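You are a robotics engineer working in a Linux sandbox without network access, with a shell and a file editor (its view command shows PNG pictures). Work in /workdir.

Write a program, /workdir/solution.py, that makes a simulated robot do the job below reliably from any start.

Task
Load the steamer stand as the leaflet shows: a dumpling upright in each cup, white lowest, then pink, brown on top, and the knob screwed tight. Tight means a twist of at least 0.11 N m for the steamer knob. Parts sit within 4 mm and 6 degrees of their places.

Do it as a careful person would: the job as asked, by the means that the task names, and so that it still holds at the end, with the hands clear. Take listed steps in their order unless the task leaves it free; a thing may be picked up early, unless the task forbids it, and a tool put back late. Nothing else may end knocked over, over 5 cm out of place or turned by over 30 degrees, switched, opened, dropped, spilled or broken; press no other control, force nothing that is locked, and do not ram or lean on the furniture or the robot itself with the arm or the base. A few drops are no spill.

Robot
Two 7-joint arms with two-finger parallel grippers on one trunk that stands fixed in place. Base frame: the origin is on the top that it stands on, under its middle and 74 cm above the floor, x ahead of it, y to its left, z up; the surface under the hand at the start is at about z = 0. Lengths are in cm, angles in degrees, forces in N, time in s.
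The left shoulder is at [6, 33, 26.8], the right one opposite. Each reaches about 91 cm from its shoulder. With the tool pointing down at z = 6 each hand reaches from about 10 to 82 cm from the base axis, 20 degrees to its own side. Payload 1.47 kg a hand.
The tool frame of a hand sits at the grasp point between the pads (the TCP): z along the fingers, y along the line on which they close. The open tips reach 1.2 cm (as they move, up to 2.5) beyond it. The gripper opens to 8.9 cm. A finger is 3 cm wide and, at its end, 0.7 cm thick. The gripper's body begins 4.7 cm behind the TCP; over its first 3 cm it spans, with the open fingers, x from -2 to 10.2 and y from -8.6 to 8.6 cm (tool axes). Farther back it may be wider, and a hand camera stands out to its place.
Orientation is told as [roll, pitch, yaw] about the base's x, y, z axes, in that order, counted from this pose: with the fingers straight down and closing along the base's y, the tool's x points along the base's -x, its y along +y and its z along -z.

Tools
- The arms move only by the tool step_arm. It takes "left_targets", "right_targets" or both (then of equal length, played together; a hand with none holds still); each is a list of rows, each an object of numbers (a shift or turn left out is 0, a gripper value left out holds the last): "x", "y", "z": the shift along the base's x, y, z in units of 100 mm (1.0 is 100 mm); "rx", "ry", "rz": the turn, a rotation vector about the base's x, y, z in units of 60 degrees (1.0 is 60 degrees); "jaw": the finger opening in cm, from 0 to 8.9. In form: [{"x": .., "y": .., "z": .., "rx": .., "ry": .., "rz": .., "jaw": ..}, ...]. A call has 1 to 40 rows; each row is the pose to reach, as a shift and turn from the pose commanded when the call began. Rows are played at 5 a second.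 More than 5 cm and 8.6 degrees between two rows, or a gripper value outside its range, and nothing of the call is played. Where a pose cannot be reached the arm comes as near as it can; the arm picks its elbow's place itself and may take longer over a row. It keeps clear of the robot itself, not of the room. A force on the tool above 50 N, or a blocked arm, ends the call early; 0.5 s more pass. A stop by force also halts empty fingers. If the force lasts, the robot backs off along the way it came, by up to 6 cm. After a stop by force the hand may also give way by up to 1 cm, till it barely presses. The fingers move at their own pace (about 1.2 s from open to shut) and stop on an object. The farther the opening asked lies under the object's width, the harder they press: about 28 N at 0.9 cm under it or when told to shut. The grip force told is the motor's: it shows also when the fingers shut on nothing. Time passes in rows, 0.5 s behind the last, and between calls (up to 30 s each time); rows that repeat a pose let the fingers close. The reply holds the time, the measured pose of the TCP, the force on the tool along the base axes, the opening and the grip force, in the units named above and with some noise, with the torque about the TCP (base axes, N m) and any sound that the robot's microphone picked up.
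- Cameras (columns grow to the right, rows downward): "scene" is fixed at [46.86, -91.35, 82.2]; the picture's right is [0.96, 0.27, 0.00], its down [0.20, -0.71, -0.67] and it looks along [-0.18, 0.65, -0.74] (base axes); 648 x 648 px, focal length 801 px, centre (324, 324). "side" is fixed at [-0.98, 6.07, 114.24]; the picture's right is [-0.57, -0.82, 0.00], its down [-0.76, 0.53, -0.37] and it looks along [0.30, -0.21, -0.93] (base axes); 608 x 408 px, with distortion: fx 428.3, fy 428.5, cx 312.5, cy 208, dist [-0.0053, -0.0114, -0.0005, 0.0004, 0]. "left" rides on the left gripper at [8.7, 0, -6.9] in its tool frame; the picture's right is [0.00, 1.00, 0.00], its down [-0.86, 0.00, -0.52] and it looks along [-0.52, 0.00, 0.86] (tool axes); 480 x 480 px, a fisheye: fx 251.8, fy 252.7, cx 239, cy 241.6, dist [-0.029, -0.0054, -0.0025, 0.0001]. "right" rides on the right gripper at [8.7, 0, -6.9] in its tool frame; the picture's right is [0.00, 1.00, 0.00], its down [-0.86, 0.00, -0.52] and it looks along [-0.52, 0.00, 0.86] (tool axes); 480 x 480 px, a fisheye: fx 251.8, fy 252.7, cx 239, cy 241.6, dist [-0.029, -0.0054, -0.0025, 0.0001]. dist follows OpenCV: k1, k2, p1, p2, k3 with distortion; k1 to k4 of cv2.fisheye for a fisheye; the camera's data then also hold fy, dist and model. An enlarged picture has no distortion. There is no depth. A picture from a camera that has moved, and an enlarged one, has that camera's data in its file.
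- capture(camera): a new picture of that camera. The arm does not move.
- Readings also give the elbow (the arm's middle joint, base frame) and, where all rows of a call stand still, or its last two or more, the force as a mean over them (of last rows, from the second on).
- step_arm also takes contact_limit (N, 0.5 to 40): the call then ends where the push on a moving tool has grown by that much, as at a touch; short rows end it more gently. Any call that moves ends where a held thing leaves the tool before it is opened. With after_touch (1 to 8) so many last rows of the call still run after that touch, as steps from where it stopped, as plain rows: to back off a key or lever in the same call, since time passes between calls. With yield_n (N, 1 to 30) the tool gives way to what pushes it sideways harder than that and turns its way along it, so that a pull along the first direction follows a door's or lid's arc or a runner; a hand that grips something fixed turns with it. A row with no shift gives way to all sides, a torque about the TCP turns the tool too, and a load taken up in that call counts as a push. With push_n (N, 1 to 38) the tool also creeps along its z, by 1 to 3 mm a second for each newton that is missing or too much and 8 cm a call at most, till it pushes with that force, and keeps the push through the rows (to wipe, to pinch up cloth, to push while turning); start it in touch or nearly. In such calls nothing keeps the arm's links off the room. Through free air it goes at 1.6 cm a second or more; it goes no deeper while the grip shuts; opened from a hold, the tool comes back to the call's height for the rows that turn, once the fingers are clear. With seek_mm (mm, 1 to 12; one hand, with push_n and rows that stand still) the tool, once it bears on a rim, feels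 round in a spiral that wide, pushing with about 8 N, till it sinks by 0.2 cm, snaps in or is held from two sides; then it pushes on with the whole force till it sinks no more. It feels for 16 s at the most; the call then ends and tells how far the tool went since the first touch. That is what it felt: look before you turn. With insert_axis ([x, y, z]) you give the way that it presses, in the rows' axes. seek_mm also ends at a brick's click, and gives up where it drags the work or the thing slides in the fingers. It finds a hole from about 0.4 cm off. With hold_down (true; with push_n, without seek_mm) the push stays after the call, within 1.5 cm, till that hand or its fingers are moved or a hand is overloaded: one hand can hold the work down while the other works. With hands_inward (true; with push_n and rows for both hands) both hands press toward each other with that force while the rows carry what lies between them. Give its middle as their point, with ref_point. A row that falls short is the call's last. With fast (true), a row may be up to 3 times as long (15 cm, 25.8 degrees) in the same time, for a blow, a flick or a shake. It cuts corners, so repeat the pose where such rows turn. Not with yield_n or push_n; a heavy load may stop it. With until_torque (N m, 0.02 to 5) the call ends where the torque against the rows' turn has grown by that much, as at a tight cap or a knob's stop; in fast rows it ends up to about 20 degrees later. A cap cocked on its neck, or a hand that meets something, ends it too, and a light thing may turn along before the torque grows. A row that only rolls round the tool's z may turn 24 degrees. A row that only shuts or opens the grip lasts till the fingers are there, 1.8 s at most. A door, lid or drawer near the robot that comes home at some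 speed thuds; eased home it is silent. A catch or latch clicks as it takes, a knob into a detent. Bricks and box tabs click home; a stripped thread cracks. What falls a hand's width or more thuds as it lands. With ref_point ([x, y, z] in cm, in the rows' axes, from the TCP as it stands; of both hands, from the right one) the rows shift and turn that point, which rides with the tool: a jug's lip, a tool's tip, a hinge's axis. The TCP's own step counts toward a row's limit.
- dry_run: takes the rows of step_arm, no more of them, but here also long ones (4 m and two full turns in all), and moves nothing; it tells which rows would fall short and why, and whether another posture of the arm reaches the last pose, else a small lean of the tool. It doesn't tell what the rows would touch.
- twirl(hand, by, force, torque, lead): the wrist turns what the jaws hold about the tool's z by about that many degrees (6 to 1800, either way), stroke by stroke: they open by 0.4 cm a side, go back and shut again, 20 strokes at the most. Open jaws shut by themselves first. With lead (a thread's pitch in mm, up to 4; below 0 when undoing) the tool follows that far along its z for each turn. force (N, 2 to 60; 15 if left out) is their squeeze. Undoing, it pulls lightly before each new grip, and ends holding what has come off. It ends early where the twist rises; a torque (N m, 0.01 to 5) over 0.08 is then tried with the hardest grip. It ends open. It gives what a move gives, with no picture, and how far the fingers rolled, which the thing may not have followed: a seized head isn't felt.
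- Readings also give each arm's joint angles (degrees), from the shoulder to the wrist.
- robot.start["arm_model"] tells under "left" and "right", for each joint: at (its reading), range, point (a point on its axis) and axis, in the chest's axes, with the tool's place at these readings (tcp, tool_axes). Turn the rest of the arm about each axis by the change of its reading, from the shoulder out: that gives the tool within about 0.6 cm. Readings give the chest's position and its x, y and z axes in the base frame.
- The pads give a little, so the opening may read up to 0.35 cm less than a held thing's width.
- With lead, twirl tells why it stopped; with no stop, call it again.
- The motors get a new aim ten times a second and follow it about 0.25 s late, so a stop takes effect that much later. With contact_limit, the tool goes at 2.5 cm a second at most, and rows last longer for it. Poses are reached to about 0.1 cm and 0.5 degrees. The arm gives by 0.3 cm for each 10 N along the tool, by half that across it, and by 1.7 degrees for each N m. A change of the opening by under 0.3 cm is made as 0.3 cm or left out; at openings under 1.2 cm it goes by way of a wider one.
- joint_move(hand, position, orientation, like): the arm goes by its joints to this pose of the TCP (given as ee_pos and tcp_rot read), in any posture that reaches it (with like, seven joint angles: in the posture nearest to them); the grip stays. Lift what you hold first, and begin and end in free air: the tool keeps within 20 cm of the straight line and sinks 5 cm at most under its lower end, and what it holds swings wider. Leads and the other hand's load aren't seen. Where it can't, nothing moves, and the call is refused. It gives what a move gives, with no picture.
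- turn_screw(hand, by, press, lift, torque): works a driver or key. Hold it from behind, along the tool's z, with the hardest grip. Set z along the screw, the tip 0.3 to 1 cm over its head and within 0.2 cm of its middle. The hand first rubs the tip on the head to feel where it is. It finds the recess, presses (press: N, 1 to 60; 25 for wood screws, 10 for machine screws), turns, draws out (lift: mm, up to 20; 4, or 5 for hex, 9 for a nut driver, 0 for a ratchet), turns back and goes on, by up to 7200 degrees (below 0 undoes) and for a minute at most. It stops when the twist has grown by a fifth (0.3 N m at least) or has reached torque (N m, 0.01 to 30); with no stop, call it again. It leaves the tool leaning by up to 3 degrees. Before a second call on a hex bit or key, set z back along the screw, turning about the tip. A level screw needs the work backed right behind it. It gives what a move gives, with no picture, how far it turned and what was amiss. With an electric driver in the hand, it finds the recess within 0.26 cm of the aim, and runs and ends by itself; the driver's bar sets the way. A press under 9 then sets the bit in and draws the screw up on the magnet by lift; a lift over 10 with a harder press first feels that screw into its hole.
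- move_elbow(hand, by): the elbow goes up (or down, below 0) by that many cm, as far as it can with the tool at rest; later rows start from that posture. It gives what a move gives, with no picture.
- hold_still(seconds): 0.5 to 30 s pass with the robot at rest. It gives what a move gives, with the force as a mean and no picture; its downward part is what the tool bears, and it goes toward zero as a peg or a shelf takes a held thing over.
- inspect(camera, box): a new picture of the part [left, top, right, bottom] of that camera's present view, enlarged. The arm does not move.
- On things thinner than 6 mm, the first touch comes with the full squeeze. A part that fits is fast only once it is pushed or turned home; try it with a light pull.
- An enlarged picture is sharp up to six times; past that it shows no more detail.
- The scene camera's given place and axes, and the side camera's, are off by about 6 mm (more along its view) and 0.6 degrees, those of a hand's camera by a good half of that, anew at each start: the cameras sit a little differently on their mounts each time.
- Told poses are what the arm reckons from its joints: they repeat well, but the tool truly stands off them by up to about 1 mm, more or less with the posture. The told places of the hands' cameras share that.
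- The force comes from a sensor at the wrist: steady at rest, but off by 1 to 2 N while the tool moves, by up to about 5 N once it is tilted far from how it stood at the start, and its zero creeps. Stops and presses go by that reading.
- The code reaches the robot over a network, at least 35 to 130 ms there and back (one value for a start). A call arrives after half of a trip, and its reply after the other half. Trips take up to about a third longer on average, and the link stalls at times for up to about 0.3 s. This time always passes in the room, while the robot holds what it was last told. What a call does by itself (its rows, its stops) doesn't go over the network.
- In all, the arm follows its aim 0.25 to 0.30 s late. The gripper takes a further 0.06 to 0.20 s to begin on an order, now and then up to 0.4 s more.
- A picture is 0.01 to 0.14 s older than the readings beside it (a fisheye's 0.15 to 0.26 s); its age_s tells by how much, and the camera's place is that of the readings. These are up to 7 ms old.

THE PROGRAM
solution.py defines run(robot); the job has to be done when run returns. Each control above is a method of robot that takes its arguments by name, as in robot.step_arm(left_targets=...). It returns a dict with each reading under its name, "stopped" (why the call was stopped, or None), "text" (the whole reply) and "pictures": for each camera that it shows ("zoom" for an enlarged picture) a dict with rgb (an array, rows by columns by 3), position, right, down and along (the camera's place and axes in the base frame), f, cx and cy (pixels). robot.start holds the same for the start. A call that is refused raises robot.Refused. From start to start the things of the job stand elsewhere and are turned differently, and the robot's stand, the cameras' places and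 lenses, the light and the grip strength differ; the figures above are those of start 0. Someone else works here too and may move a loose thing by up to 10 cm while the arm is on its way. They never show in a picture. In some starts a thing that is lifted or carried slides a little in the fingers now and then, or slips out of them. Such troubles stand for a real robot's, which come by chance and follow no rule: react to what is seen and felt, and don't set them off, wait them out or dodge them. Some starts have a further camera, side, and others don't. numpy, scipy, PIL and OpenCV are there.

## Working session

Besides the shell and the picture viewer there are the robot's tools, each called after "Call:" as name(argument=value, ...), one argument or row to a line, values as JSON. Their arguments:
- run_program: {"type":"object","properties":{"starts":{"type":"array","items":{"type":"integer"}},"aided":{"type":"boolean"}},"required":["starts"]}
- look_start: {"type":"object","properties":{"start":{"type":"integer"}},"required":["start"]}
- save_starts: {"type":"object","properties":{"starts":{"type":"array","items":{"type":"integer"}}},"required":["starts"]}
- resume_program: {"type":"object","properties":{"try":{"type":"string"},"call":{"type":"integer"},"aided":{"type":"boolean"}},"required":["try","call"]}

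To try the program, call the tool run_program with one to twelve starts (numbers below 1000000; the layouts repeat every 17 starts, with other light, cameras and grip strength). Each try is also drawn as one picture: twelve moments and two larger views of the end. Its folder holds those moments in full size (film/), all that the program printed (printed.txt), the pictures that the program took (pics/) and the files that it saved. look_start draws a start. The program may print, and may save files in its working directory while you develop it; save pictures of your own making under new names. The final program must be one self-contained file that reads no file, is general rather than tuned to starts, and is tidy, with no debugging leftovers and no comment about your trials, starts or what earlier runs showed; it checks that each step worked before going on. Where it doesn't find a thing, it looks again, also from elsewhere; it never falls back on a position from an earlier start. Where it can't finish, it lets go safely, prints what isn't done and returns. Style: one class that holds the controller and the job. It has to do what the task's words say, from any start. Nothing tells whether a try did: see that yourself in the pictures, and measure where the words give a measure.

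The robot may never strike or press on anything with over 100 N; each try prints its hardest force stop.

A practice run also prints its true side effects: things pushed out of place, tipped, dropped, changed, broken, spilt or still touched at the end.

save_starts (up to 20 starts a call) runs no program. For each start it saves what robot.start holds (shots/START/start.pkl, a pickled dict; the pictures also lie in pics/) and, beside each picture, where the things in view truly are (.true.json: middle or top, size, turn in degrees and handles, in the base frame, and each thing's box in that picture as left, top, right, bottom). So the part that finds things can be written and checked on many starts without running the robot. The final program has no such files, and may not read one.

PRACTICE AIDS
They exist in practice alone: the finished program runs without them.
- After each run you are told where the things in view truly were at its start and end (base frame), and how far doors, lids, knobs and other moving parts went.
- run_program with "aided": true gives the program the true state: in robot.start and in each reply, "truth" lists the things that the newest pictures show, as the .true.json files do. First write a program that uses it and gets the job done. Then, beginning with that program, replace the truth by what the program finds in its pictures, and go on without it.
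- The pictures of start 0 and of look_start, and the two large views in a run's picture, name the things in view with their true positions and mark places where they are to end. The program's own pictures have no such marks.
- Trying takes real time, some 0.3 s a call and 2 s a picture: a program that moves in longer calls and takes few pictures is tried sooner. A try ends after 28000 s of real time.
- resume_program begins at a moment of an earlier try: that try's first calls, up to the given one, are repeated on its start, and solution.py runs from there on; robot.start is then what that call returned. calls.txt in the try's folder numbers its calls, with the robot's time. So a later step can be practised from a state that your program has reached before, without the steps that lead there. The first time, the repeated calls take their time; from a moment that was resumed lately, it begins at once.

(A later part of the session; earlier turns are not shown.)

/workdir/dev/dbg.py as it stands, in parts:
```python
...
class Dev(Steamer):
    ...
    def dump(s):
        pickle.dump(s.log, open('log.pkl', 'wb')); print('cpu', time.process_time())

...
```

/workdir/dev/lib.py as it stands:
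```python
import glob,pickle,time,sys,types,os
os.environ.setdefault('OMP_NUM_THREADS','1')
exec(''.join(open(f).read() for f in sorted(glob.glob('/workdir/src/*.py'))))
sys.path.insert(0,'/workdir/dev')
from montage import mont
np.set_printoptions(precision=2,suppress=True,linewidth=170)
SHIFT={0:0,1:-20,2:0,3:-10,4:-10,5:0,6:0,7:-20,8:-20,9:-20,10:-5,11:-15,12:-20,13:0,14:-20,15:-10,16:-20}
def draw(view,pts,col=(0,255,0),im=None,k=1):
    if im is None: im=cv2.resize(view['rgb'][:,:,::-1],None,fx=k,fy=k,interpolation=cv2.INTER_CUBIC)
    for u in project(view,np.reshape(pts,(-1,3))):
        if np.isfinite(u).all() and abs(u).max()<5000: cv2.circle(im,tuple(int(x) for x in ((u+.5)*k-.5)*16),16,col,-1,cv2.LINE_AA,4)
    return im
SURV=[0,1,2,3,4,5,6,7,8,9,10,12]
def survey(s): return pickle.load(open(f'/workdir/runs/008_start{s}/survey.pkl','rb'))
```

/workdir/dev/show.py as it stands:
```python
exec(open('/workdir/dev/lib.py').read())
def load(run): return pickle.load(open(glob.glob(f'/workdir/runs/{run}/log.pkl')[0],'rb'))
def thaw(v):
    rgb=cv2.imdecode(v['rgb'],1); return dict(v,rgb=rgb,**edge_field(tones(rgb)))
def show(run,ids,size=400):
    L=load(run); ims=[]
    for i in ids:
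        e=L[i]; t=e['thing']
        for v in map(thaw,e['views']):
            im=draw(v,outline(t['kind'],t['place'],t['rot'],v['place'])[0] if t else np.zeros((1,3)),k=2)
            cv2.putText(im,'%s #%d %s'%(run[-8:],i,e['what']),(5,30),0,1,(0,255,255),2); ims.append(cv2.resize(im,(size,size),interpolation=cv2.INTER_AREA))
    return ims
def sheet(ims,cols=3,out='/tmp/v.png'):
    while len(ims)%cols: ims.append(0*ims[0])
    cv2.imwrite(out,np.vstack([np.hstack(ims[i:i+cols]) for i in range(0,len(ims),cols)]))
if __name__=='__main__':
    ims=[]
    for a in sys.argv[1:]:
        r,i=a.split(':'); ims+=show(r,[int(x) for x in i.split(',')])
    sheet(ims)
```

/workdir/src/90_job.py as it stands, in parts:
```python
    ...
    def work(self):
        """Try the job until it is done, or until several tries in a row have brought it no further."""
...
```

```bash
cd /workdir; cat dev/fake.py; cat /tmp/sb.py; cat runs/051_start83/printed.txt; ls runs/051_start83; cat dev/build.sh; cat dev/dbg.py
```

```text
exec(open('dev/t9.py').read().split("if __name__")[0]); import json
np.set_printoptions(precision=0)
def truth_of(n):
    T={}
    for f in glob.glob(f'/workdir/shots/{n}/pics/*.true.json'):
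        for t in json.load(open(f))['things']: T[(t['name'],tuple(t['centre']))]=t
    return list(T.values())
KNOBS={0:(44,-17),1:(48,-46),2:(56,-45),3:(51,-36),4:(37,-38),5:(65,-42),6:(48,-23),7:(26,-43),8:(18,-32),9:(42,-45),10:(38,-22),12:(43,-37),11:(27.6,-40.7)}
class Fake(Steamer):
    jm=0; V=False; worst=0; deg=0
    def put(s,h,q):
        p,R=s.tool_at(h,np.array(q)); s.state[h+'_joint angles']=np.array(q); s.state[h+'_ee_pos']=p[0]; s.state[h+'_tcp_rot']=Rotation.from_matrix(R[0]@TOOL_DOWN).as_euler('xyz',degrees=True)
    def call(s,name,**a):
        if name=='joint_move': s.deg+=abs(s.joints(a['hand'])-a['like']).max(); s.put(a['hand'],a['like']); s.jm+=1
        if name=='step_arm':
            r=a['right_targets'][-1]
            if 'jaw' in r: s.state['right_opening']=max(r['jaw'],1.8)
            d=np.array([r.get(k,0) for k in 'xyz'])*10
            if 'contact_limit' in a and s.held and s.held['kind']=='plate' and d[2]<-2: d[2]+=0.3
            if 'contact_limit' in a and s.held and s.held['kind']=='knob' and s.pose('right')[0][2]>14: d[2]+=0.4
            if d.any():
                tr,ok=s.follow('right',s.joints('right'),d,int(np.linalg.norm(d)/2)+1); s.put('right',tr[0,-1])
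                if not ok[0] or s.joint_room('right',tr[0]).min()<-4: print('      glide trouble',tr[0,-1])
        s.state['stopped']=None
        return dict(stopped=None)
    def enlarge(s,*a): return 1
    def capture(s): return 1
    def measure(s,*a,**k): return True
    def gripping(s,k): return True
    def measure_rod(s): return s.stand['place']
    def measure_held(s,view=None):
        t,(p,R)=s.held,s.pose('right'); t['place'],t['rot']=p+R@t['in_hand'][0],R@t['in_hand'][1]; return True
    def hover(s,ways):
        j=s.jm; t=time.process_time(); w=Steamer.hover(s,ways)
        if s.V or w['cost']>(7 if s.held is None else 5) or s.jm-j>6 or w['q'][5]<0: print('     ','put ' if s.held else 'pick',s.pose('right')[0],'tilt %.0f'%tilt_of(w['rot']@TOOL_DOWN),'cost %.1f'%w['cost'],w['q'],'moves',s.jm-j,'%.1fs'%(time.process_time()-t))
        return w
    def put_down(s):
        t=s.held; a=t['place']; Steamer.put_down(s); print('      carried off',t['kind'],a,t['place'])
    def route(s,*a):
        c=Steamer.route(s,*a)
        if c is None: print('      no route',a[1],a[2],a[4])
        return c
def make(n):
    d=pickle.load(open(f'shots/{n}/start.pkl','rb')); s=Fake(types.SimpleNamespace(start=d,Refused=KeyError)); sh=SHIFT[n]
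    s.put('left',PARKED); s.put('right',[0,-10,0,110,0,80,0.])
    s.things=[dict(kind=t['name'].replace('steamer ','').replace(' dumpling',''),place=np.array([*t['centre'][:2],t['foot_top_z'][0]]),rot=turn(2,t['yaw'])) for t in truth_of(n)]
    if n in KNOBS: s.things.append(dict(kind='knob',place=np.r_[KNOBS[n],0.],rot=np.eye(3)))
    s.stand=[t for t in s.things if t['kind']=='stand'][0]; s.stand['tier']=-1
    s.leaflet=np.array([54.8,-35.5+sh-(2 if n in(1,4) else 0),0]),np.eye(3); s.tray=np.array([36.5,-42.5+sh,0]),np.eye(3)
    s.blocks=MAST+[((73.3,-300,0),(200,300,200)),((11,-300,0),(200,-59.9+sh,16.9)),((47.3,-300,44),(200,-63+sh,200))]; s.fence_off()
    if os.path.exists(f'dev/world{n}.pkl'): s.__dict__.update(pickle.load(open(f'dev/world{n}.pkl','rb')))
    return s
if __name__=='__main__':
  for n in map(int,sys.argv[1:]):
    s=make(n); t0=time.process_time(); print(n,len(s.things),flush=True)
    try:
        for c in COLOURS:
            s.carry_off(); s.make_room(); s.carry_off(); s.add_plate()
            for cup in range(4):
                if s.loose(c): s.add_dumpling(c,cup)
        if s.loose('knob'):
            s.add_knob(); k=s.stack()[-1] if 0 else [t for t in s.stack() if t['kind']=='knob'][0]; W=s.stroking(k); print('   stroking',len(W),['%.1f'%w['cost'] for w in sorted(W,key=lambda w:w['cost'])[:1]]); s.hover(W)
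    except Setback as e: print('   SETBACK',e,c,cup if s.plates else '',s.held and s.held['kind'],[t['place'] for t in s.loose(c)])
    print('   moves',s.jm,'deg %.0f'%s.deg,'cpu %.0f'%(time.process_time()-t0),flush=True)
import glob,sys,cv2,numpy as np
rows=[]
for s in sys.argv[2:]:
    r='/workdir/runs/%s_start%s'%(sys.argv[1],s)
    C=[l.split() for l in open(r+'/calls.txt')]
    names=[c[-1] for c in C]
    P=sorted(glob.glob(r+'/pics/*.png'),key=lambda p:int(p.split('/')[-1].split('_')[0]))
    P=[p for p in P if not p.split('/')[-1].startswith('000')]
    i=0;S=[]
    while i<len(names):
        if names[i]=='capture':
            j=i;n=0
            while j<len(names) and names[j] in('capture','joint_move'):
                n+=names[j]=='capture'; j+=1
            if n>=4: S.append(i+1)
            i=j
        else: i+=1
    idx=[k+1 for k,n in enumerate(names) if n in('capture','inspect')]
    for c in S[1:]:
        k=idx.index(c)
        ims=[]
        for kk in (k-3,k-2,k-1,k+2,k+3):
            im=cv2.resize(cv2.imread(P[kk]),(300,300),interpolation=cv2.INTER_AREA); cv2.putText(im,'%s c%d %s'%(s,idx[kk],P[kk].split('/')[-1][:3]),(5,22),0,0.7,(0,255,255),2); ims.append(im)
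        rows.append(np.hstack(ims))
cv2.imwrite('/tmp/v.png',np.vstack(rows))
Setback: a white dumpling does not stand in its cup.
Setback: the white dumpling is not where it was.
Setback: the white dumpling is not where it was.
Setback: the hand has no way to the white dumpling.
Setback: the hand has no way to the white dumpling.
Setback: the stand is not where it was.
The steamer stand is loaded, and its knob is tightened to 0.26 N m.
calls.txt
film
film.png
pics
printed.txt
solution.py
#!/bin/bash
# usage: build.sh [dev scripts...]
cd /workdir; cat src/*.py "$@" > solution.py; python -m pyflakes solution.py 2>/dev/null; python -c "import ast;ast.parse(open('solution.py').read())"


import pickle, time
np.set_printoptions(precision=2, suppress=True, linewidth=190)
_out = open('log.txt', 'w'); _print = print
def print(*a, **k):
    _print(*a, file=_out, flush=True)
    if str(a[0]).startswith(('Setback', 'Not', 'The')): _print(str(a[0])[:110])


class Dev(Steamer):
    log = []; calls = 0

    def true_of(s, thing):
        name = {'plate': 'steamer plate', 'stand': 'steamer stand'}.get(thing['kind'], thing['kind'])
        L = [t for t in s.state.get('truth') or [] if name in t['name']]
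        c = thing['place'] + thing['rot'][:, 2] * {'plate': 2.3, 'stand': 8.1, 'knob': 1.3}.get(thing['kind'], 1.6)
        return c, min(L, key=lambda t: np.linalg.norm(t['centre'] - c), default=None)

    def truth(s, thing):
        c, t = s.true_of(thing)
        if not t: return 'tilt %.0f' % tilt_of(thing['rot'])
        y = ' dyaw %.0f' % wrap(heading(thing['rot'][:, 0]) - t['yaw'], 90) if thing['kind'] == 'plate' else ''
        return 'est-true %s tilt %.0f/%s%s' % (c - t['centre'], tilt_of(thing['rot']), t['tilt'], y)

    def slim(s, v):
        return {k: cv2.imencode('.jpg', x, [1, 96, cv2.IMWRITE_JPEG_SAMPLING_FACTOR, cv2.IMWRITE_JPEG_SAMPLING_FACTOR_444])[1] if k == 'rgb' else x for k, x in v.items() if k not in ('energy', 'direction')}

    def keep(s, what, thing, views, **k):
        s.log.append(dict(what=what, thing=thing and dict(thing), views=[s.slim(v) for v in views], things=[dict(t) for t in s.things if t is not thing and t is not s.held], truth=s.state.get('truth'), mount=s.mount, blocks=s.blocks, leaflet=s.leaflet, tray=s.tray, border=s.border, t=s.state['t'], **k))

    def note(s, what, *a):
        d = s.state; head = '%6.1f c%d %-8s' % (d['t'], s.calls, what)
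        if what in ('measure', 'held'):
            print(head, '#%d' % len(s.log), a[0]['kind'], a[0]['place'], 'sup %.2f' % a[2], s.truth(a[0])); s.keep(what, a[0], [a[1]], support=a[2])
        elif what == 'calibrate': print(head, s.mount, len(a[1]), 'sup %.2f' % a[2], s.truth(a[0]))
        elif what == 'map':
            print(head, '#%d' % len(s.log), len(s.things), 'counter', np.array(s.blocks[3][1][1]), 'leaflet', s.leaflet[0][:2], ' '.join('%s(%.0f,%.0f)' % (t['kind'][:2], *t['place'][:2]) for t in s.things if 'tier' not in t or t is s.stand))
            s.keep(what, None, a[0])
        elif what == 'lying':
            s.log[-1].setdefault('lying', []).append((dict(a[0]), a[1]))
            print(head, 'LYING' if a[3] > s.log[-1]['support'] + a[2] else 'no', 'tilt %.0f head %.0f sup %.2f upmarks %.2f merit %.2f' % (tilt_of(a[0]['rot']), heading(a[0]['rot'][:, 2]), *a[1:]), s.truth(a[0]))
        elif what == 'strays': print(head, '#%d' % len(s.log), len(a[1])); s.keep(what, a[0], a[1])
        elif what == 'askew': print(head, a[0]['place'], 'sup %.2f' % a[1], s.truth(a[0]))
        elif what == 'tint':
            if a[0] not in ('steel',) + COLOURS or a[0] == 'white' and a[1][2] < 0.045 or a[0] == 'steel' and a[1][2] > 0.018: print(head, *a)
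        elif what == 'rod':
            print(head, '#%d' % len(s.log), a[0]['place'], 'vs stand', a[0]['place'][:2] - s.stand['place'][:2], 'sup %.2f' % a[2]); s.keep(what, a[0], [a[1]], support=a[2])
        elif what in ('placed', 'reviewed'):
            c, t = s.true_of(a[0]); P = s.true_of(s.top())[1]
            if t and P:
                cups = np.array(P['centre']) + CUPS @ turn(2, P['yaw']).T; off = min((t['centre'] - cups)[:, :2], key=np.linalg.norm); R = s.pose('right')[1]
                print(head, 'seen %.2f' % apart(a[0]['place'], a[1]), 'off %.2f' % np.linalg.norm(off), 'out %.2f side %.2f' % (off @ np.cross(R[:, 1], UP)[:2], off @ R[:2, 1]), 'tilt', t['tilt'], 'z', t['centre'][2])
            else: print(head, 'seen %.2f' % apart(a[0]['place'], a[1]), 'tilt %.0f' % tilt_of(a[0]['rot']))
        elif what == 'filled':
            try:
                s.go_and_look(s.stand['place'], s.top()['place'][2] + 27, -20, -3); s.settle()
                print(head, '#%d' % len(s.log)); s.keep(what, s.top(), [s.enlarge(s.top()['place'] + 2 * UP, 9)])
            except Setback: print(head, 'no view')
        else:
            print(head, a[0]['kind'] if a and isinstance(a[0], dict) else '', *[x for x in a if not isinstance(x, dict)], 'w', d['right_opening'], 'g', d['right_grasp_force'], 'F', d['right_contact_force'], 'T', d['right_ft_torque'])

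    def save(s, name='state.pkl'):
        pickle.dump({k: v for k, v in s.__dict__.items() if k not in ('robot', 'state')} | dict(st={k: v for k, v in s.state.items() if k != 'pictures'}), open(name, 'wb'))
        print('SAVED', name, 't', s.state['t'], 'call', s.calls)

    @classmethod
    def restore(c, robot, path):
        s = c.__new__(c); d = pickle.load(open(path, 'rb')); s.__dict__.update(d); s.robot = robot; s.state = dict(d['st']); s.state.update(robot.start); return s

    def dump(s):
        pickle.dump(s.log, open('log.pkl', 'wb')); print('cpu', time.process_time())

    def call(s, name, **a):
        try: r = Steamer.call(s, name, **a)
        except s.robot.Refused as e:
            print('       REFUSED', name, str(e)[:200], s.joints('right'), np.array(a.get('like', []))); raise
        s.calls += 1
        if name == 'joint_move' and abs(s.joints(a['hand']) - a['like']).max() > 12: print('       POSTURE', s.joints(a['hand']), np.array(a['like']))
        if r.get('stopped'): print('%6.1f c%d   STOP' % (r['t'], s.calls), name, r['stopped'][:95], r['right_ee_pos'], 'w', r['right_opening'], 'g', r['right_grasp_force'])
        for l in r.get('text', '').split('\n'):
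            if 'sound' in l.lower() or 'heard' in l.lower(): print('       SOUND', l[:150])
        return r

    def route(s, hand, a, b, barred, lean):
        t = time.process_time(); c = Steamer.route(s, hand, a, b, barred, lean)
        if c is None or len(c) > 5 or time.process_time() - t > 3: print('       ROUTE', c and len(c), a, b, s.travel_gap(hand, np.array([a, b])), '%.1fs' % (time.process_time() - t))
        return c
```

```bash
cd /workdir; python /tmp/sb.py 051 83; cat src/80_map.py
```

```text
    # ------------------------------------------------------------------ mapping the table

    def scatter(self):
        """How much to vary looks and grips, so that a try that failed is not simply repeated."""
        return min(2.0 * self.stalled, 6) * (len(self.stack()) <= self.reached)

    def survey(self):
        """Wide pictures of the whole table from above."""
        views, scatter = [], self.scatter()
        for eye in ((20, -5), (42, -5), (36, -33), (38, -56), (18, -60)):
            try:
                self.go_and_look(eye + self.rng.uniform(-scatter, scatter, 2), 46 - scatter, -20,
                                 azimuths=range(-120, -40, 15) if eye[1] < -50 else range(0, 360, 15))
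            except Setback:
                continue
            views.append(self.capture())
        if not views:
            raise Setback("the arm cannot get above the table")
        return views

    def map_room(self, views):
        """Find the leaflet and the counter, and with them the wall and the shelf."""
        views = [self.corrected(view, self.mount) for view in views]

        def best(kind, places, yaws):
            places, found = places.reshape(-1, 1, 3), []
            for rot in turn(2, yaws):
                points, tangents = outline(kind, places, rot, None)
                score = sum((agreement(view, points, tangents) * in_picture(view, points)
                             * (project(view, points)[..., 1] < 0.62 * len(view["rgb"]))).mean(1) for view in views)
                found.append((score.max(), places[score.argmax(), 0], rot))
            score, place, rot = max(found, key=lambda row: row[0])
            self.note("room", kind, score, place)
            if score < 0.6:
                raise Setback("the %s was not found" % kind)
            return place, rot

        x, y, _ = best("leaflet", grid((45, 66), (-75, -20), 0.4), [0])[0]
        leaflet = best("leaflet", grid((x - 2, x + 2), (y - 2, y + 2), 0.2), np.arange(-5, 5.1))
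        x, y, _ = best("counter", grid((5, 25), (y - 36, y - 15), 0.3), [0])[0]
        wall = leaflet[0][0] + LEAFLET_RISE[0] + 3.5
        self.leaflet = leaflet
        self.blocks = MAST + [((wall, -300, 0), (200, 300, 200)),
                              ((x - 0.3, -300, 0), (200, y + 0.4, COUNTER_TOP + 0.2)),
                              ((wall - 26, -300, 44), (200, y - 3, 200))]

    def overhead(self, views, z):
        """The views laid over each other on the level z: edge directions, and colours against the table's."""
        field = tone = total = 0
        cells, coarse = MAP + z * UP, MAP[2::5, 2::5] + z * UP
        stack = [thing for thing in self.things if "tier" in thing and thing["place"][2] > z]
        for view in views:
            view = self.corrected(view, self.mount)
            steepness = np.clip(unit(view["place"] - coarse)[..., 2] - 0.55, 0, 1)
            weight = self.unhidden(view, coarse, stack) * steepness ** 2
            weight = cv2.resize(weight.astype(np.float32), MAP.shape[1::-1])[..., None]
            seen = tones(sample(view["rgb"], project(view, cells)))
            if (weight > 0.02).any():
                field = field + edge_field(seen)["direction"] * weight
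                tone = tone + (seen - np.median(seen[weight[..., 0] > 0.02], 0)) * weight
                total = total + weight
        return field / (total + 0.005), tone / (total + 1e-6)

    def map_things(self, views):
        """Find the stand, the tray and everything that is not on the stand yet."""
        def turned(field, cell):
            window = cv2.getRectSubPix(field[..., 0], (91, 91), (float(cell[1]), float(cell[0]))), cv2.getRectSubPix(
                field[..., 1], (91, 91), (float(cell[1]), float(cell[0])))
            rots = turn(2, np.arange(0, 90, 3.0))
            cups = circles(*[(x, y, 0, CUP_RADIUS, 60) for x, y, _ in CUPS])
            return max(rots, key=lambda rot: match(np.dstack(window), cups[0] @ rot.T, cups[1] @ rot.T)[45, 45])

        def discs_in(field, circle):
            bases = [np.zeros(3)] + [arm["points"][0] for arm in self.arm.values()]
            return [cell for cell in peaks(match(field, *circle), 4, 0.48)
                    if min(apart(MAP[cell], base) for base in bases) > 10]

        rim = circles((0, 0, 0, PLATE_RADIUS - 0.05, 200))
        if self.border is not None and len(self.plates) < 3 and len(self.stack()) == 1 + 5 * len(self.plates):
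            # A plate that left the fingers over the rod has gone down it.
            seat = self.plate_seat(len(self.plates))
            field = self.overhead(views, seat[2] + DECK)[0]
            for cell in [cell for cell in discs_in(field, rim) if apart(MAP[cell], seat) < 1][:1]:
                self.plates.append(dict(kind="plate", place=seat, rot=turned(field, cell), tier=len(self.plates)))
                self.things.append(self.plates[-1])
        top = self.plates[-1] if self.plates else None
        field = self.overhead(views, top["place"][2] + DECK if top else FOOT_TOP)[0]
        cells = discs_in(field, rim if top else circles((0, 0, 0, FOOT_RADIUS, 200)))
        if top:
            cells = sorted((cell for cell in cells if apart(MAP[cell], top["place"]) < 12),
                           key=lambda cell: apart(MAP[cell], top["place"]))
        if not cells:
            raise Setback("the stand was not found")
        if top:
            spin = wrap(heading(turned(field, cells[0])[:, 0]) - heading(top["rot"][:, 0]), 90)
            self.shift_stack(top["place"], MAP[cells[0]], spin if apart(top["place"], MAP[cells[0]]) > 1.5 else 0)
        else:
            self.stand = dict(upright("stand", MAP[cells[0]]), tier=-1)
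            self.things = [self.stand]
        self.things = [thing for thing in self.things if "tier" in thing]

        # A plate that was dropped may lie higher than the table.
        for lift in (0, 0.8, 1.6, 2.4, 3.2):
            field = self.overhead(views, DECK + lift)[0] if self.missing("plate") else 0 * field
            for cell in discs_in(field, rim):
                if self.missing("plate") and all(apart(MAP[cell], thing["place"]) > (8 if "tier" in thing else 4)
                                                 for thing in self.things):
                    self.things.append(dict(kind="plate", place=MAP[cell] + lift * UP, rot=turned(field, cell)))
        field, tone = self.overhead(views, DECK)
        discs = [(thing["place"], PLATE_RADIUS if thing["kind"] == "plate" else FOOT_RADIUS)
                 for thing in self.things if thing["kind"] in EDGES]
        border = max(place[1] + radius for place, radius in discs) if self.border is None else self.border

        self.tray = None
        leaf = cv2.morphologyEx((tone[..., 1] < -0.3).astype(np.uint8), cv2.MORPH_OPEN, np.ones((5, 5)))
        count, labels, stats, _ = cv2.connectedComponentsWithStats(leaf)
        if count > 1 and stats[1:, 4].max() * MAP_PITCH ** 2 > 200:
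            centre, size, yaw = cv2.minAreaRect(MAP[labels == 1 + stats[1:, 4].argmax()][:, :2].astype(np.float32))
            self.tray = np.r_[centre, 0], turn(2, yaw + 90 * (size[1] > size[0]))

        score, tone = roundness(field), cv2.GaussianBlur(tone, (0, 0), 0.55 / MAP_PITCH)
        for cell in peaks(score, 2, 0.4):
            kind, off = likeness(tone[cell], TONES)
            if (off < 2.2 - 0.9 * (score[cell] < 0.55) and MAP[cell][1] < border
                    and all(apart(MAP[cell], place) > radius + 0.3 for place, radius in discs) and self.missing(kind)):
                self.things.append(upright(kind, self.on_ground(MAP[cell])))
        self.note("map", views)

    def fence_off(self):
        """Whatever stands to the left of the steamer's parts belongs to someone else: keep off it."""
        if len(self.loose("plate")) < 3:
            raise Setback("not all plates are in sight")
        self.border = max(plate["place"][1] for plate in self.loose("plate")) + PLATE_RADIUS + 0.5
        self.blocks = self.blocks + [((8, self.border, 0), (80, 200, 9)),
                                     ((self.leaflet[0][0], self.border + 3, 0), (80, 200, 27))]
        self.clutter = HUB_TOP

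    def on_ground(self, place):
        """The place at the height of what lies under it."""
        return np.r_[place[:2], TRAY_FLOOR if self.tray and self.outside_tray(place) < -1 else 0]

    def loose(self, kind):
        return [thing for thing in self.things if thing["kind"] == kind and "tier" not in thing]

    def missing(self, kind):
        return sum(thing["kind"] == kind for thing in self.things) < COUNTS.get(kind, 0)

    def shift_stack(self, was, now, spin, but=None):
        """Move the stand and its load as its axis went from was to now and it turned by spin."""
        for thing in self.things:
            if "tier" in thing and thing is not but:
                thing["place"] = np.r_[now[:2], was[2]] + turn(2, spin) @ (thing["place"] - was)
                thing["rot"] = turn(2, spin) @ thing["rot"]
```

View /tmp/v.png

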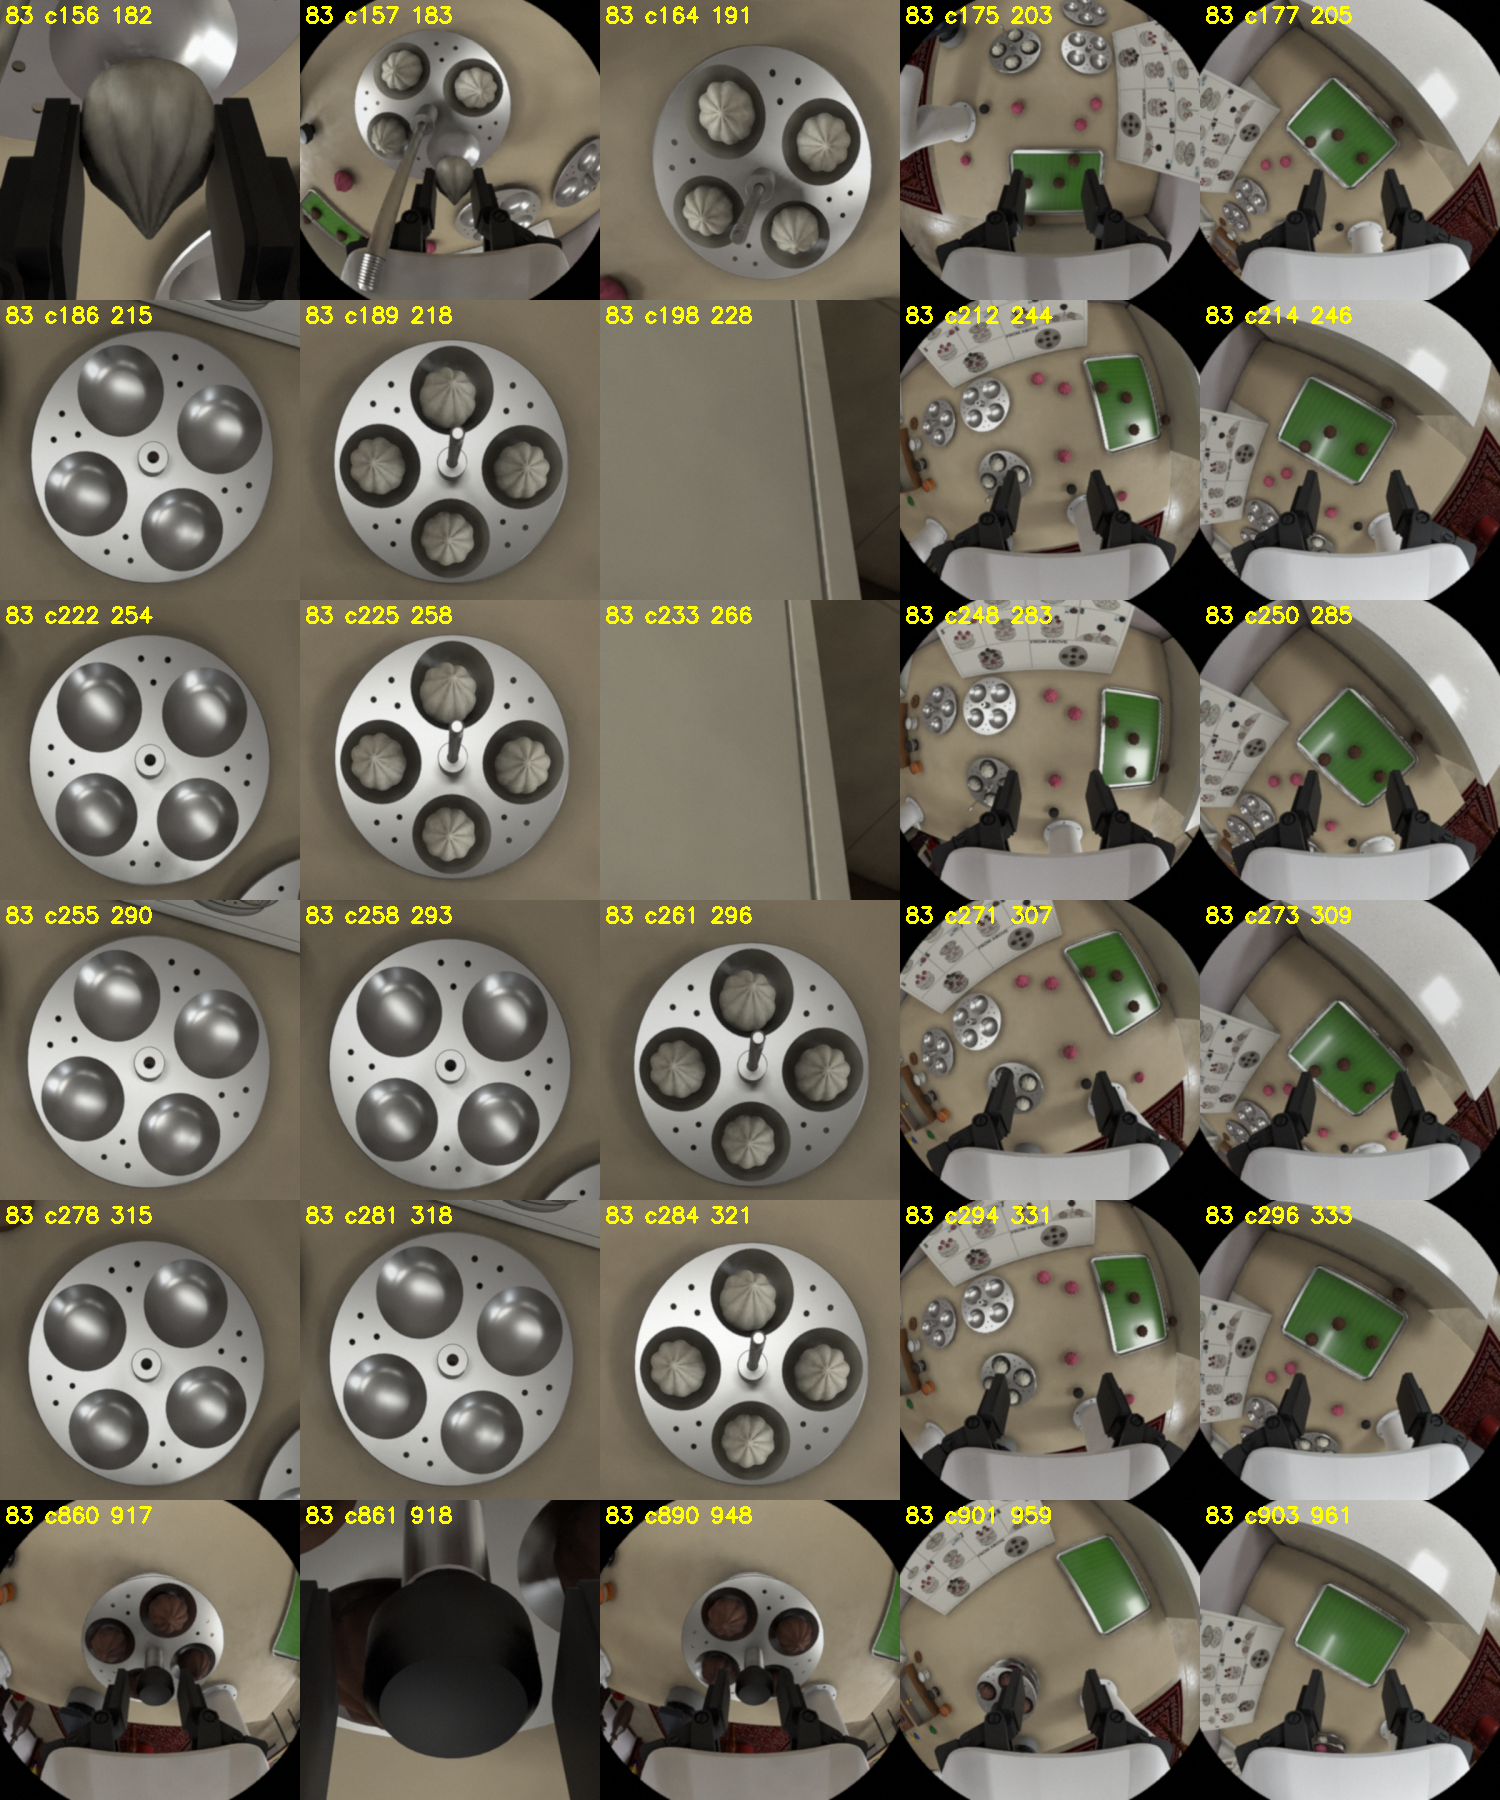

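```bash
cd /workdir; cat dev/replay.py; cat src/20_vision.py; sed -n 296,345p runs/051_start83/calls.txt | awk '{printf "%s:%s ", $1,$NF}'
```

```text
exec(open('/workdir/dev/show.py').read().split("if __name__")[0])
class Replay(Steamer):
    def note(s,what,*a): s.notes.append((what,*a))
    def enlarge(s,*a): return s.v
    def capture(s): return s.v
_d=pickle.load(open('/workdir/shots/0/start.pkl','rb')); _s=Replay(types.SimpleNamespace(start=_d))
def at(e,k=0):
    s=_s; s.notes=[]; v=s.v=thaw(e['views'][k])
    for key in ('mount','blocks','leaflet','tray','border'): setattr(s,key,e[key])
    s.things=[dict(t) for t in e['things']]; t=e['thing'] and dict(e['thing'])
    if t: s.things=[x for x in s.things if x['kind']!=t['kind'] or np.linalg.norm(x['place']-t['place'])>2.5]+[t]
    s.stand=([x for x in s.things if x['kind']=='stand']+[None])[0]; s.plates=sorted([x for x in s.things if x['kind']=='plate' and 'tier' in x],key=lambda x:x['tier']); s.held=None
    p,R=v['tool']; s.state.update(right_ee_pos=p,right_tcp_rot=Rotation.from_matrix(R@TOOL_DOWN).as_euler('xyz',degrees=True),right_opening=v['opening'])
    return s,t
def true(e,t):
    c=t['place']+t['rot'][:,2]*{'plate':2.3,'stand':8.1}.get(t['kind'],1.6)
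    return min([x for x in e['truth'] or [] if t['kind'] in x['name']],key=lambda x:np.linalg.norm(x['centre']-c),default=None)
def grid(xs, ys, pitch, z=0.0):
    x, y = np.meshgrid(np.arange(*xs, pitch), np.arange(*ys, pitch), indexing="ij")
    return np.dstack([x, y, z + 0 * x])


def circles(*rows):
    """Points and tangents of level circles (x, y, z, radius, count)."""
    points = [ring(r, np.arange(n) * 360 / n, z) + [x, y, 0] for x, y, z, r, n in rows]
    return np.vstack(points), np.vstack([ring(1, np.arange(n) * 360 / n + 90) for *_, n in rows])


def lines(*rows):
    """Points and tangents of straight lines (start, run, count)."""
    points = [np.linspace(start, np.add(start, run), n) for start, run, n in rows]
    return np.vstack(points), np.vstack([np.tile(unit(run), (n, 1)) for _, run, n in rows])


MAP = grid((-6, 74), (-90, 42), MAP_PITCH)
CUPS = ring(CUP_CIRCLE, [0, 90, 180, 270], CUP_FLOOR)
HOLES = np.vstack([ring(r, np.arange(4) * 90 + a, DECK) for r, a in ((5.0, 45), (6.4, 37.5), (6.4, 52.5))])
BRIDGES = np.vstack([ring(r, np.add.outer([45, 135, 225, 315], np.arange(-8, 9, 2)).ravel(), DECK)
                     for r in (4, 5.7, 7.2)])
PATCH = np.vstack([ring(r, np.arange(0, 360, 20), MIDDLE) for r in (0.4, 0.8, 1.2)])
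EDGES = {
    "plate": circles((0, 0, DECK, PLATE_RADIUS - 0.07, 72), *[(x, y, DECK, CUP_RADIUS, 24) for x, y, _ in CUPS],
                     *[(*hole, 0.19, 6) for hole in HOLES], (0, 0, HUB_TOP, 0.87, 12), (0, 0, HUB_TOP, 0.34, 8)),
    "rim": circles((0, 0, DECK, PLATE_RADIUS - 0.07, 72)),
    "stand": circles((0, 0, FOOT_TOP, FOOT_RADIUS, 90)),
    "leaflet": lines(((0, 0, 0), (0, LEAFLET_WIDTH, 0), 24), ((0, 0, 0), LEAFLET_RISE, 16),
                     ((0, LEAFLET_WIDTH, 0), LEAFLET_RISE, 16)),
    "counter": lines(((0, 0, COUNTER_TOP), (50, 0, 0), 20), ((0, 0, COUNTER_TOP - COUNTER_SLAB), (50, 0, 0), 10),
                     ((0, COUNTER_GAP, 0), (50, 0, 0), 10), ((0, 0, COUNTER_TOP), (0, -25, 0), 16)),
}
# Lines on a small thing that tell which way up it is, as points, tangents and the normals of their surface.
PLEATS = [np.vstack([ring(r, np.arange(0, 360, 15), z) for r, z in rows]) for rows in (
    [(np.interp(h, *DUMPLING.T), h) for h in (2.3, 2.55, 2.8, 3.05, 3.3)], [(-0.74, 0.67)] * 5, [(0.67, 0.74)] * 5)]
MARKS = {"knob": (*circles((0, 0, 2.6, 1.2, 40), (0, 0, 0, 0.9, 24), (0, 0, 0, 0.33, 16)), np.repeat([UP, -UP], 40, 0)),
         **{colour: PLEATS for colour in COLOURS}}


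def outline(kind, foot, rot, eye, count=48):
    """Points and tangents of the edges that a thing shows to an eye."""
    if kind in EDGES:
        points, tangents = EDGES[kind]
        return foot + points @ rot.T, tangents @ rot.T
    # A round thing is as wide, on each side, as its widest ring; this is worked out in its own axes.
    heights, radii = PROFILES[kind].T
    eye = np.linalg.solve(rot, eye - foot)
    sight = unit(heights.mean() * UP - eye)
    sideways = unit(np.cross(sight, [0.6, 0.8, 0.03]))
    tangents = ring(1, np.linspace(0, 360, 73))[:, :2] @ [sideways, np.cross(sight, sideways)]
    for _ in range(2):
        normals = unit(np.cross(tangents, sight))
        k = (np.outer(normals[:, 2], heights) + np.outer(np.hypot(*normals[:, :2].T), radii)).argmax(1)
        points = heights[k, None] * UP + radii[k, None] * unit(normals * [1, 1, 0])
        sight = points - eye
    length = np.r_[0, np.cumsum(np.linalg.norm(np.cross(np.diff(points, axis=0), unit(sight[1:])), axis=1))]
    points = np.stack([np.interp(np.linspace(0, length[-1], count + 1), length, column)
                       for column in points.T], 1) @ rot.T
    return foot + (points[1:] + points[:-1]) / 2, unit(np.diff(points, axis=0))


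def body_balls(kind, foot, rot):
    """Balls (x, y, z, radius) that roughly fill a thing."""
    if kind == "plate":
        local = np.vstack([np.c_[ring(r, np.arange(n) * 360 / n, 0.8), np.full(n, 0.95)]
                           for r, n in ((6.9, 26), (5.2, 20), (3.5, 13), (1.8, 7))]
                          + [balls((0, 0, 2.3), (0, 0, 3.9), 0.95, 0.95, 3)])
    elif kind == "stand":
        local = balls((0, 0, 2), (0, 0, ROD_TOP), 0.4, 0.4, 20)
    else:
        local = np.array([[0, 0, MIDDLE, 1.9]])
    return np.c_[local[:, :3] @ rot.T + foot, local[:, 3]]


def project(view, points):
    """Pixels of base-frame points in a view."""
    x, y, z = np.moveaxis((points - view["place"]) @ view["axes"].T, -1, 0)
    if view["fisheye"] is None:
        scale = 1 / np.maximum(z, 1e-3)
    else:
        off = np.hypot(x, y) + 1e-9
        angle = np.arctan2(off, z)
        scale = angle * np.polyval([*view["fisheye"][::-1], 1], np.minimum(angle, 1.4) ** 2) / off
    return np.stack([x * scale, y * scale], -1) * view["focal"] + view["centre"]


def in_picture(view, points):
    pixels, size = project(view, points), np.array(view["rgb"].shape[1::-1])
    inside = ((pixels > 3) & (pixels < size - 4)).all(-1) & ((points - view["place"]) @ view["axes"][2] > 1)
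    if view["fisheye"] is None:
        return inside
    return inside & (np.linalg.norm(pixels - size / 2, axis=-1) < 0.53 * size[0])


def sample(image, pixels):
    """Image values at an array of pixels."""
    flat = pixels.reshape(-1, pixels.shape[-2], 2).astype(np.float32)
    values = cv2.remap(image, flat, None, cv2.INTER_LINEAR, borderMode=cv2.BORDER_REPLICATE)
    return values.reshape(pixels.shape[:-1] + image.shape[2:])


def tones(rgb):
    return np.log(rgb.astype(np.float32) + 15) @ OPPONENT


def edge_field(tone):
    """Colour gradients as doubled-angle vectors: their energy, and their direction freed of contrast."""
    tone = cv2.GaussianBlur(tone, (0, 0), 1.0)
    gx, gy = cv2.Sobel(tone, -1, 1, 0, scale=0.125), cv2.Sobel(tone, -1, 0, 1, scale=0.125)
    energy = (gx ** 2 + gy ** 2).sum(2)
    field = np.dstack([(gx ** 2 - gy ** 2).sum(2), 2 * (gx * gy).sum(2)])
    grain = max(6 * float(np.quantile(energy, 0.3)), 2e-5)
    return dict(energy=field / grain, direction=field / (energy + grain)[..., None])


def halved(view):
    """A view at half its size, where soft edges stand out better."""
    rgb = cv2.resize(view["rgb"], None, fx=0.5, fy=0.5, interpolation=cv2.INTER_AREA)
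    return dict(view, rgb=rgb, focal=view["focal"] / 2, centre=view["centre"] / 2 - 0.25, **edge_field(tones(rgb)))


def edge_normals(view, points, tangents):
    pixels = project(view, points)
    along = unit(project(view, points + 0.02 * tangents) - pixels)
    return pixels, along[..., ::-1] * [1, -1]


def across(field, pixels, normals):
    """How much of a doubled-angle field, at pixels, lies along the normals."""
    values = sample(field, pixels)
    return values[..., 0] * (normals[..., 0] ** 2 - normals[..., 1] ** 2) + values[..., 1] * 2 * normals.prod(-1)


def agreement(view, points, tangents):
    """From -1 to 1: whether the picture has an edge along each tangent."""
    return across(view["direction"], *edge_normals(view, points, tangents))


def near_agreement(view, points, tangents):
    """The same, where an edge may lie a little to one side."""
    aside = 0.06 * unit(np.cross(tangents, points - view["place"]))
    return agreement(view, points + np.array([-aside, 0 * aside, aside]), tangents).max(0)


def marked(view, kind, foot, rot):
    """How well a view shows the marks, faint as they are, that a small thing has in this pose."""
    points, tangents, normals = (rows @ rot.T for rows in MARKS[kind])
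    facing = (normals * unit(view["place"] - foot - points)).sum(1) > 0.25
    scale = np.linalg.norm(np.diff(project(view, foot + MIDDLE * rot[:, 2] + np.outer([0, 1], view["axes"][0])),
                                   axis=0))
    light = cv2.GaussianBlur(tones(view["rgb"])[..., 0], (0, 0), 0.03 * scale)
    gx, gy = cv2.Sobel(light, -1, 1, 0), cv2.Sobel(light, -1, 0, 1)
    field = cv2.GaussianBlur(np.dstack([gx * gx - gy * gy, 2 * gx * gy, gx * gx + gy * gy]), (0, 0), 0.06 * scale)
    found = across(field[..., :2] / (field[..., 2:] + 1e-12), *edge_normals(view, foot + points, tangents))
    return (found * facing).sum() / max(facing.sum(), 0.35 * len(facing))


def nearest_edges(view, points, tangents, reach):
    """For each point, the picture's likeliest edge within reach: its pixel, normal per cm and weight."""
    pixels, normals = edge_normals(view, points, tangents)
    scale = np.linalg.norm(project(view, points + 0.02 * view["axes"][0]) - pixels, axis=1) / 0.02
    span = np.clip(reach * np.median(scale), 2.5, 40)
    steps = np.arange(-np.ceil(span * 2), np.ceil(span * 2) + 1) / 2
    probes = pixels[:, None] + steps[:, None] * normals[:, None]
    strength = np.sqrt(np.maximum(across(view["energy"], probes, normals[:, None]), 0))
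    before, peak, after = strength[:, :-2], strength[:, 1:-1], strength[:, 2:]
    clean = np.maximum(across(view["direction"], probes, normals[:, None]), 0)[:, 1:-1]
    merit = (peak > before) * (peak >= after) * clean * peak / (peak + 4) * np.exp(-(steps[1:-1] / span) ** 2)
    best = np.arange(len(points)), merit.argmax(1)
    bend = np.maximum(2 * peak[best] - before[best] - after[best], 1e-6)
    offset = steps[1:-1][best[1]] + np.clip((after[best] - before[best]) / bend, -1, 1) / 4
    return pixels + offset[:, None] * normals, normals / scale[:, None], np.sqrt(merit[best])


def match(field, points, tangents):
    """For each cell of a map's direction field, the mean agreement with a level outline centred there."""
    half = int(abs(points[:, :2]).max() / MAP_PITCH) + 2
    kernel = np.zeros((2 * half + 1, 2 * half + 1, 2), np.float32)
    cells = np.rint(points[:, :2] / MAP_PITCH).astype(int) + half
    x, y = tangents[:, :2].T
    np.add.at(kernel, tuple(cells.T), np.c_[x * x - y * y, -2 * x * y] / len(points))
    return sum(cv2.filter2D(field[..., k], -1, kernel[..., k], borderType=cv2.BORDER_CONSTANT) for k in (0, 1))


def roundness(field):
    """For each cell of a map's direction field, how much it looks like the middle of a small thing."""
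    return np.maximum(*[match(field, *circles((0, 0, 0, radius, 48))) for radius in (1.5, 1.72)])


def peaks(score, apart, least):
    """Cells of a map that score highest within apart cm, best first."""
    size = 2 * int(apart / MAP_PITCH) + 1
    cells = np.argwhere((cv2.dilate(score, np.ones((size, size))) == score) & (score > least))
    return sorted(map(tuple, cells), key=lambda cell: -score[cell])


def tone_at(view, points):
    """The usual colour at some points, glare left out."""
    rgb = sample(view["rgb"], project(view, points))
    return np.median(tones(rgb[rgb.max(1) <= max(244, rgb.max(1).min())]), 0)


def likeness(tone, palette):
    """The kind that a colour is nearest to, and how far off it is."""
    off = {kind: np.linalg.norm((tone - usual) / TONE_SPREAD) for kind, usual in palette.items()}
    return min(off, key=off.get), min(off.values())


296:capture 297:joint_move 298:capture 299:joint_move 300:hold_still 301:inspect 302:joint_move 303:hold_still 304:inspect 305:joint_move 306:hold_still 307:inspect 308:step_arm 309:step_arm 310:joint_move 311:hold_still 312:inspect 313:step_arm 314:inspect 315:step_arm 316:step_arm 317:step_arm 318:step_arm 319:step_arm 320:inspect 321:joint_move 322:hold_still 323:inspect 324:step_arm 325:step_arm 326:step_arm 327:step_arm 328:step_arm 329:inspect 330:step_arm 331:joint_move 332:hold_still 333:inspect 334:step_arm 335:inspect 336:step_arm 337:step_arm 338:step_arm 339:step_arm 340:step_arm 341:inspect 342:joint_move 343:hold_still 344:inspect 345:step_arm 
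```

```bash
cd /workdir; cat dev/e8.py; cat dev/show.py; cat > dev/e28.py <<'EOF'


def run(robot):
    class Short(Dev):
        def add_plate(s):
            if s.plates: raise SystemExit
            Dev.add_plate(s)
    s = Short(robot)
    try: s.work()
    except SystemExit: pass
    finally: s.dump()
EOF
dev/build.sh dev/dbg.py dev/e28.py
```

```text
class Job(Dev):
    def fill(s, colour):
        if not s.stacked(colour) and EMPTY:
            things = s.things; print('EMPTY review'); s.things = [t for t in things if t['kind'] != colour]; n = len(s.things); s.review(s.top()); print('EMPTY found', len(s.things) - n); s.things = things
        Dev.fill(s, colour)
    def get_bearings(s):
        Dev.get_bearings(s); s.save('state%d.pkl' % s.calls)
EMPTY = True
def run(robot):
    s = Job(robot)
    try: s.work()
    finally: s.dump()
exec(open('/workdir/dev/lib.py').read())
def load(run): return pickle.load(open(glob.glob(f'/workdir/runs/{run}/log.pkl')[0],'rb'))
def thaw(v):
    rgb=cv2.imdecode(v['rgb'],1); return dict(v,rgb=rgb,**edge_field(tones(rgb)))
def show(run,ids,size=400):
    L=load(run); ims=[]
    for i in ids:
        e=L[i]; t=e['thing']
        for v in map(thaw,e['views']):
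            im=draw(v,outline(t['kind'],t['place'],t['rot'],v['place'])[0] if t else np.zeros((1,3)),k=2)
            cv2.putText(im,'%s #%d %s'%(run[-8:],i,e['what']),(5,30),0,1,(0,255,255),2); ims.append(cv2.resize(im,(size,size),interpolation=cv2.INTER_AREA))
    return ims
def sheet(ims,cols=3,out='/tmp/v.png'):
    while len(ims)%cols: ims.append(0*ims[0])
    cv2.imwrite(out,np.vstack([np.hstack(ims[i:i+cols]) for i in range(0,len(ims),cols)]))
if __name__=='__main__':
    ims=[]
    for a in sys.argv[1:]:
        r,i=a.split(':'); ims+=show(r,[int(x) for x in i.split(',')])
    sheet(ims)
```

Call:
run_program(
  starts=[83],
  aided=true,
)

```text
start 83: the program ran to its end; ended at 217 s after 169 calls; force stops 0; side effects: none; picture: runs/059_start83/film.png
truly, at the start (base frame, cm): steamer stand middle [24.1, -12.2, 8.1], turned -45.0 degrees; steamer plate middle [27.3, 7.7, 2.3], turned -90.0 degrees; white dumpling middle [31.9, -30.3, 1.6], turned -29.0 degrees; white dumpling middle [35.6, -36.8, 1.6], turned 141.0 degrees; white dumpling middle [57.0, -64.6, 1.6], turned 147.0 degrees; white dumpling middle [25.7, -58.4, 2.0], turned 13.0 degrees; steamer plate middle [46.3, 6.0, 2.3], turned -93.0 degrees; pink dumpling middle [7.5, -45.3, 1.6], turned 137.0 degrees; pink dumpling middle [43.0, -34.8, 1.6], turned -137.0 degrees; pink dumpling middle [25.5, -30.0, 1.6], turned -29.0 degrees; pink dumpling middle [47.4, -28.7, 1.6], turned -166.0 degrees; steamer plate middle [45.5, -12.2, 2.3], turned -50.0 degrees; brown dumpling middle [37.1, -51.7, 2.0], turned -100.0 degrees; brown dumpling middle [27.6, -51.9, 2.0], turned 11.0 degrees; brown dumpling middle [27.9, -66.2, 1.6], turned 93.0 degrees; brown dumpling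 middle [41.2, -44.9, 2.0], turned -56.0 degrees
truly, at the end (base frame, cm): steamer stand middle [24.1, -12.2, 8.1], turned -45.0 degrees; steamer plate middle [24.1, -12.2, 3.5], turned 0.0 degrees; white dumpling middle [24.0, -7.6, 3.1], turned 20.0 degrees; white dumpling middle [19.4, -12.2, 3.1], turned -119.0 degrees; white dumpling middle [28.7, -12.5, 3.1], turned 145.0 degrees; white dumpling middle [23.9, -16.8, 3.1], turned -9.0 degrees; steamer plate middle [46.3, 6.0, 2.3], turned -93.0 degrees; pink dumpling middle [7.5, -45.3, 1.6], turned 137.0 degrees; pink dumpling middle [43.0, -34.8, 1.6], turned -137.0 degrees; pink dumpling middle [25.5, -30.0, 1.6], turned -29.0 degrees; pink dumpling middle [47.4, -28.7, 1.6], turned -166.0 degrees; steamer plate middle [45.5, -12.2, 2.3], turned -50.0 degrees; brown dumpling middle [37.1, -51.7, 2.0], turned -100.0 degrees; brown dumpling middle [27.6, -51.9, 2.0], turned 11.0 degrees; brown dumpling middle [27.9, -66.2, 1.6], turned 93.0 degrees; brown dumpling middle [41.2, -44.9, 2.0], turned -56.0 degrees
```

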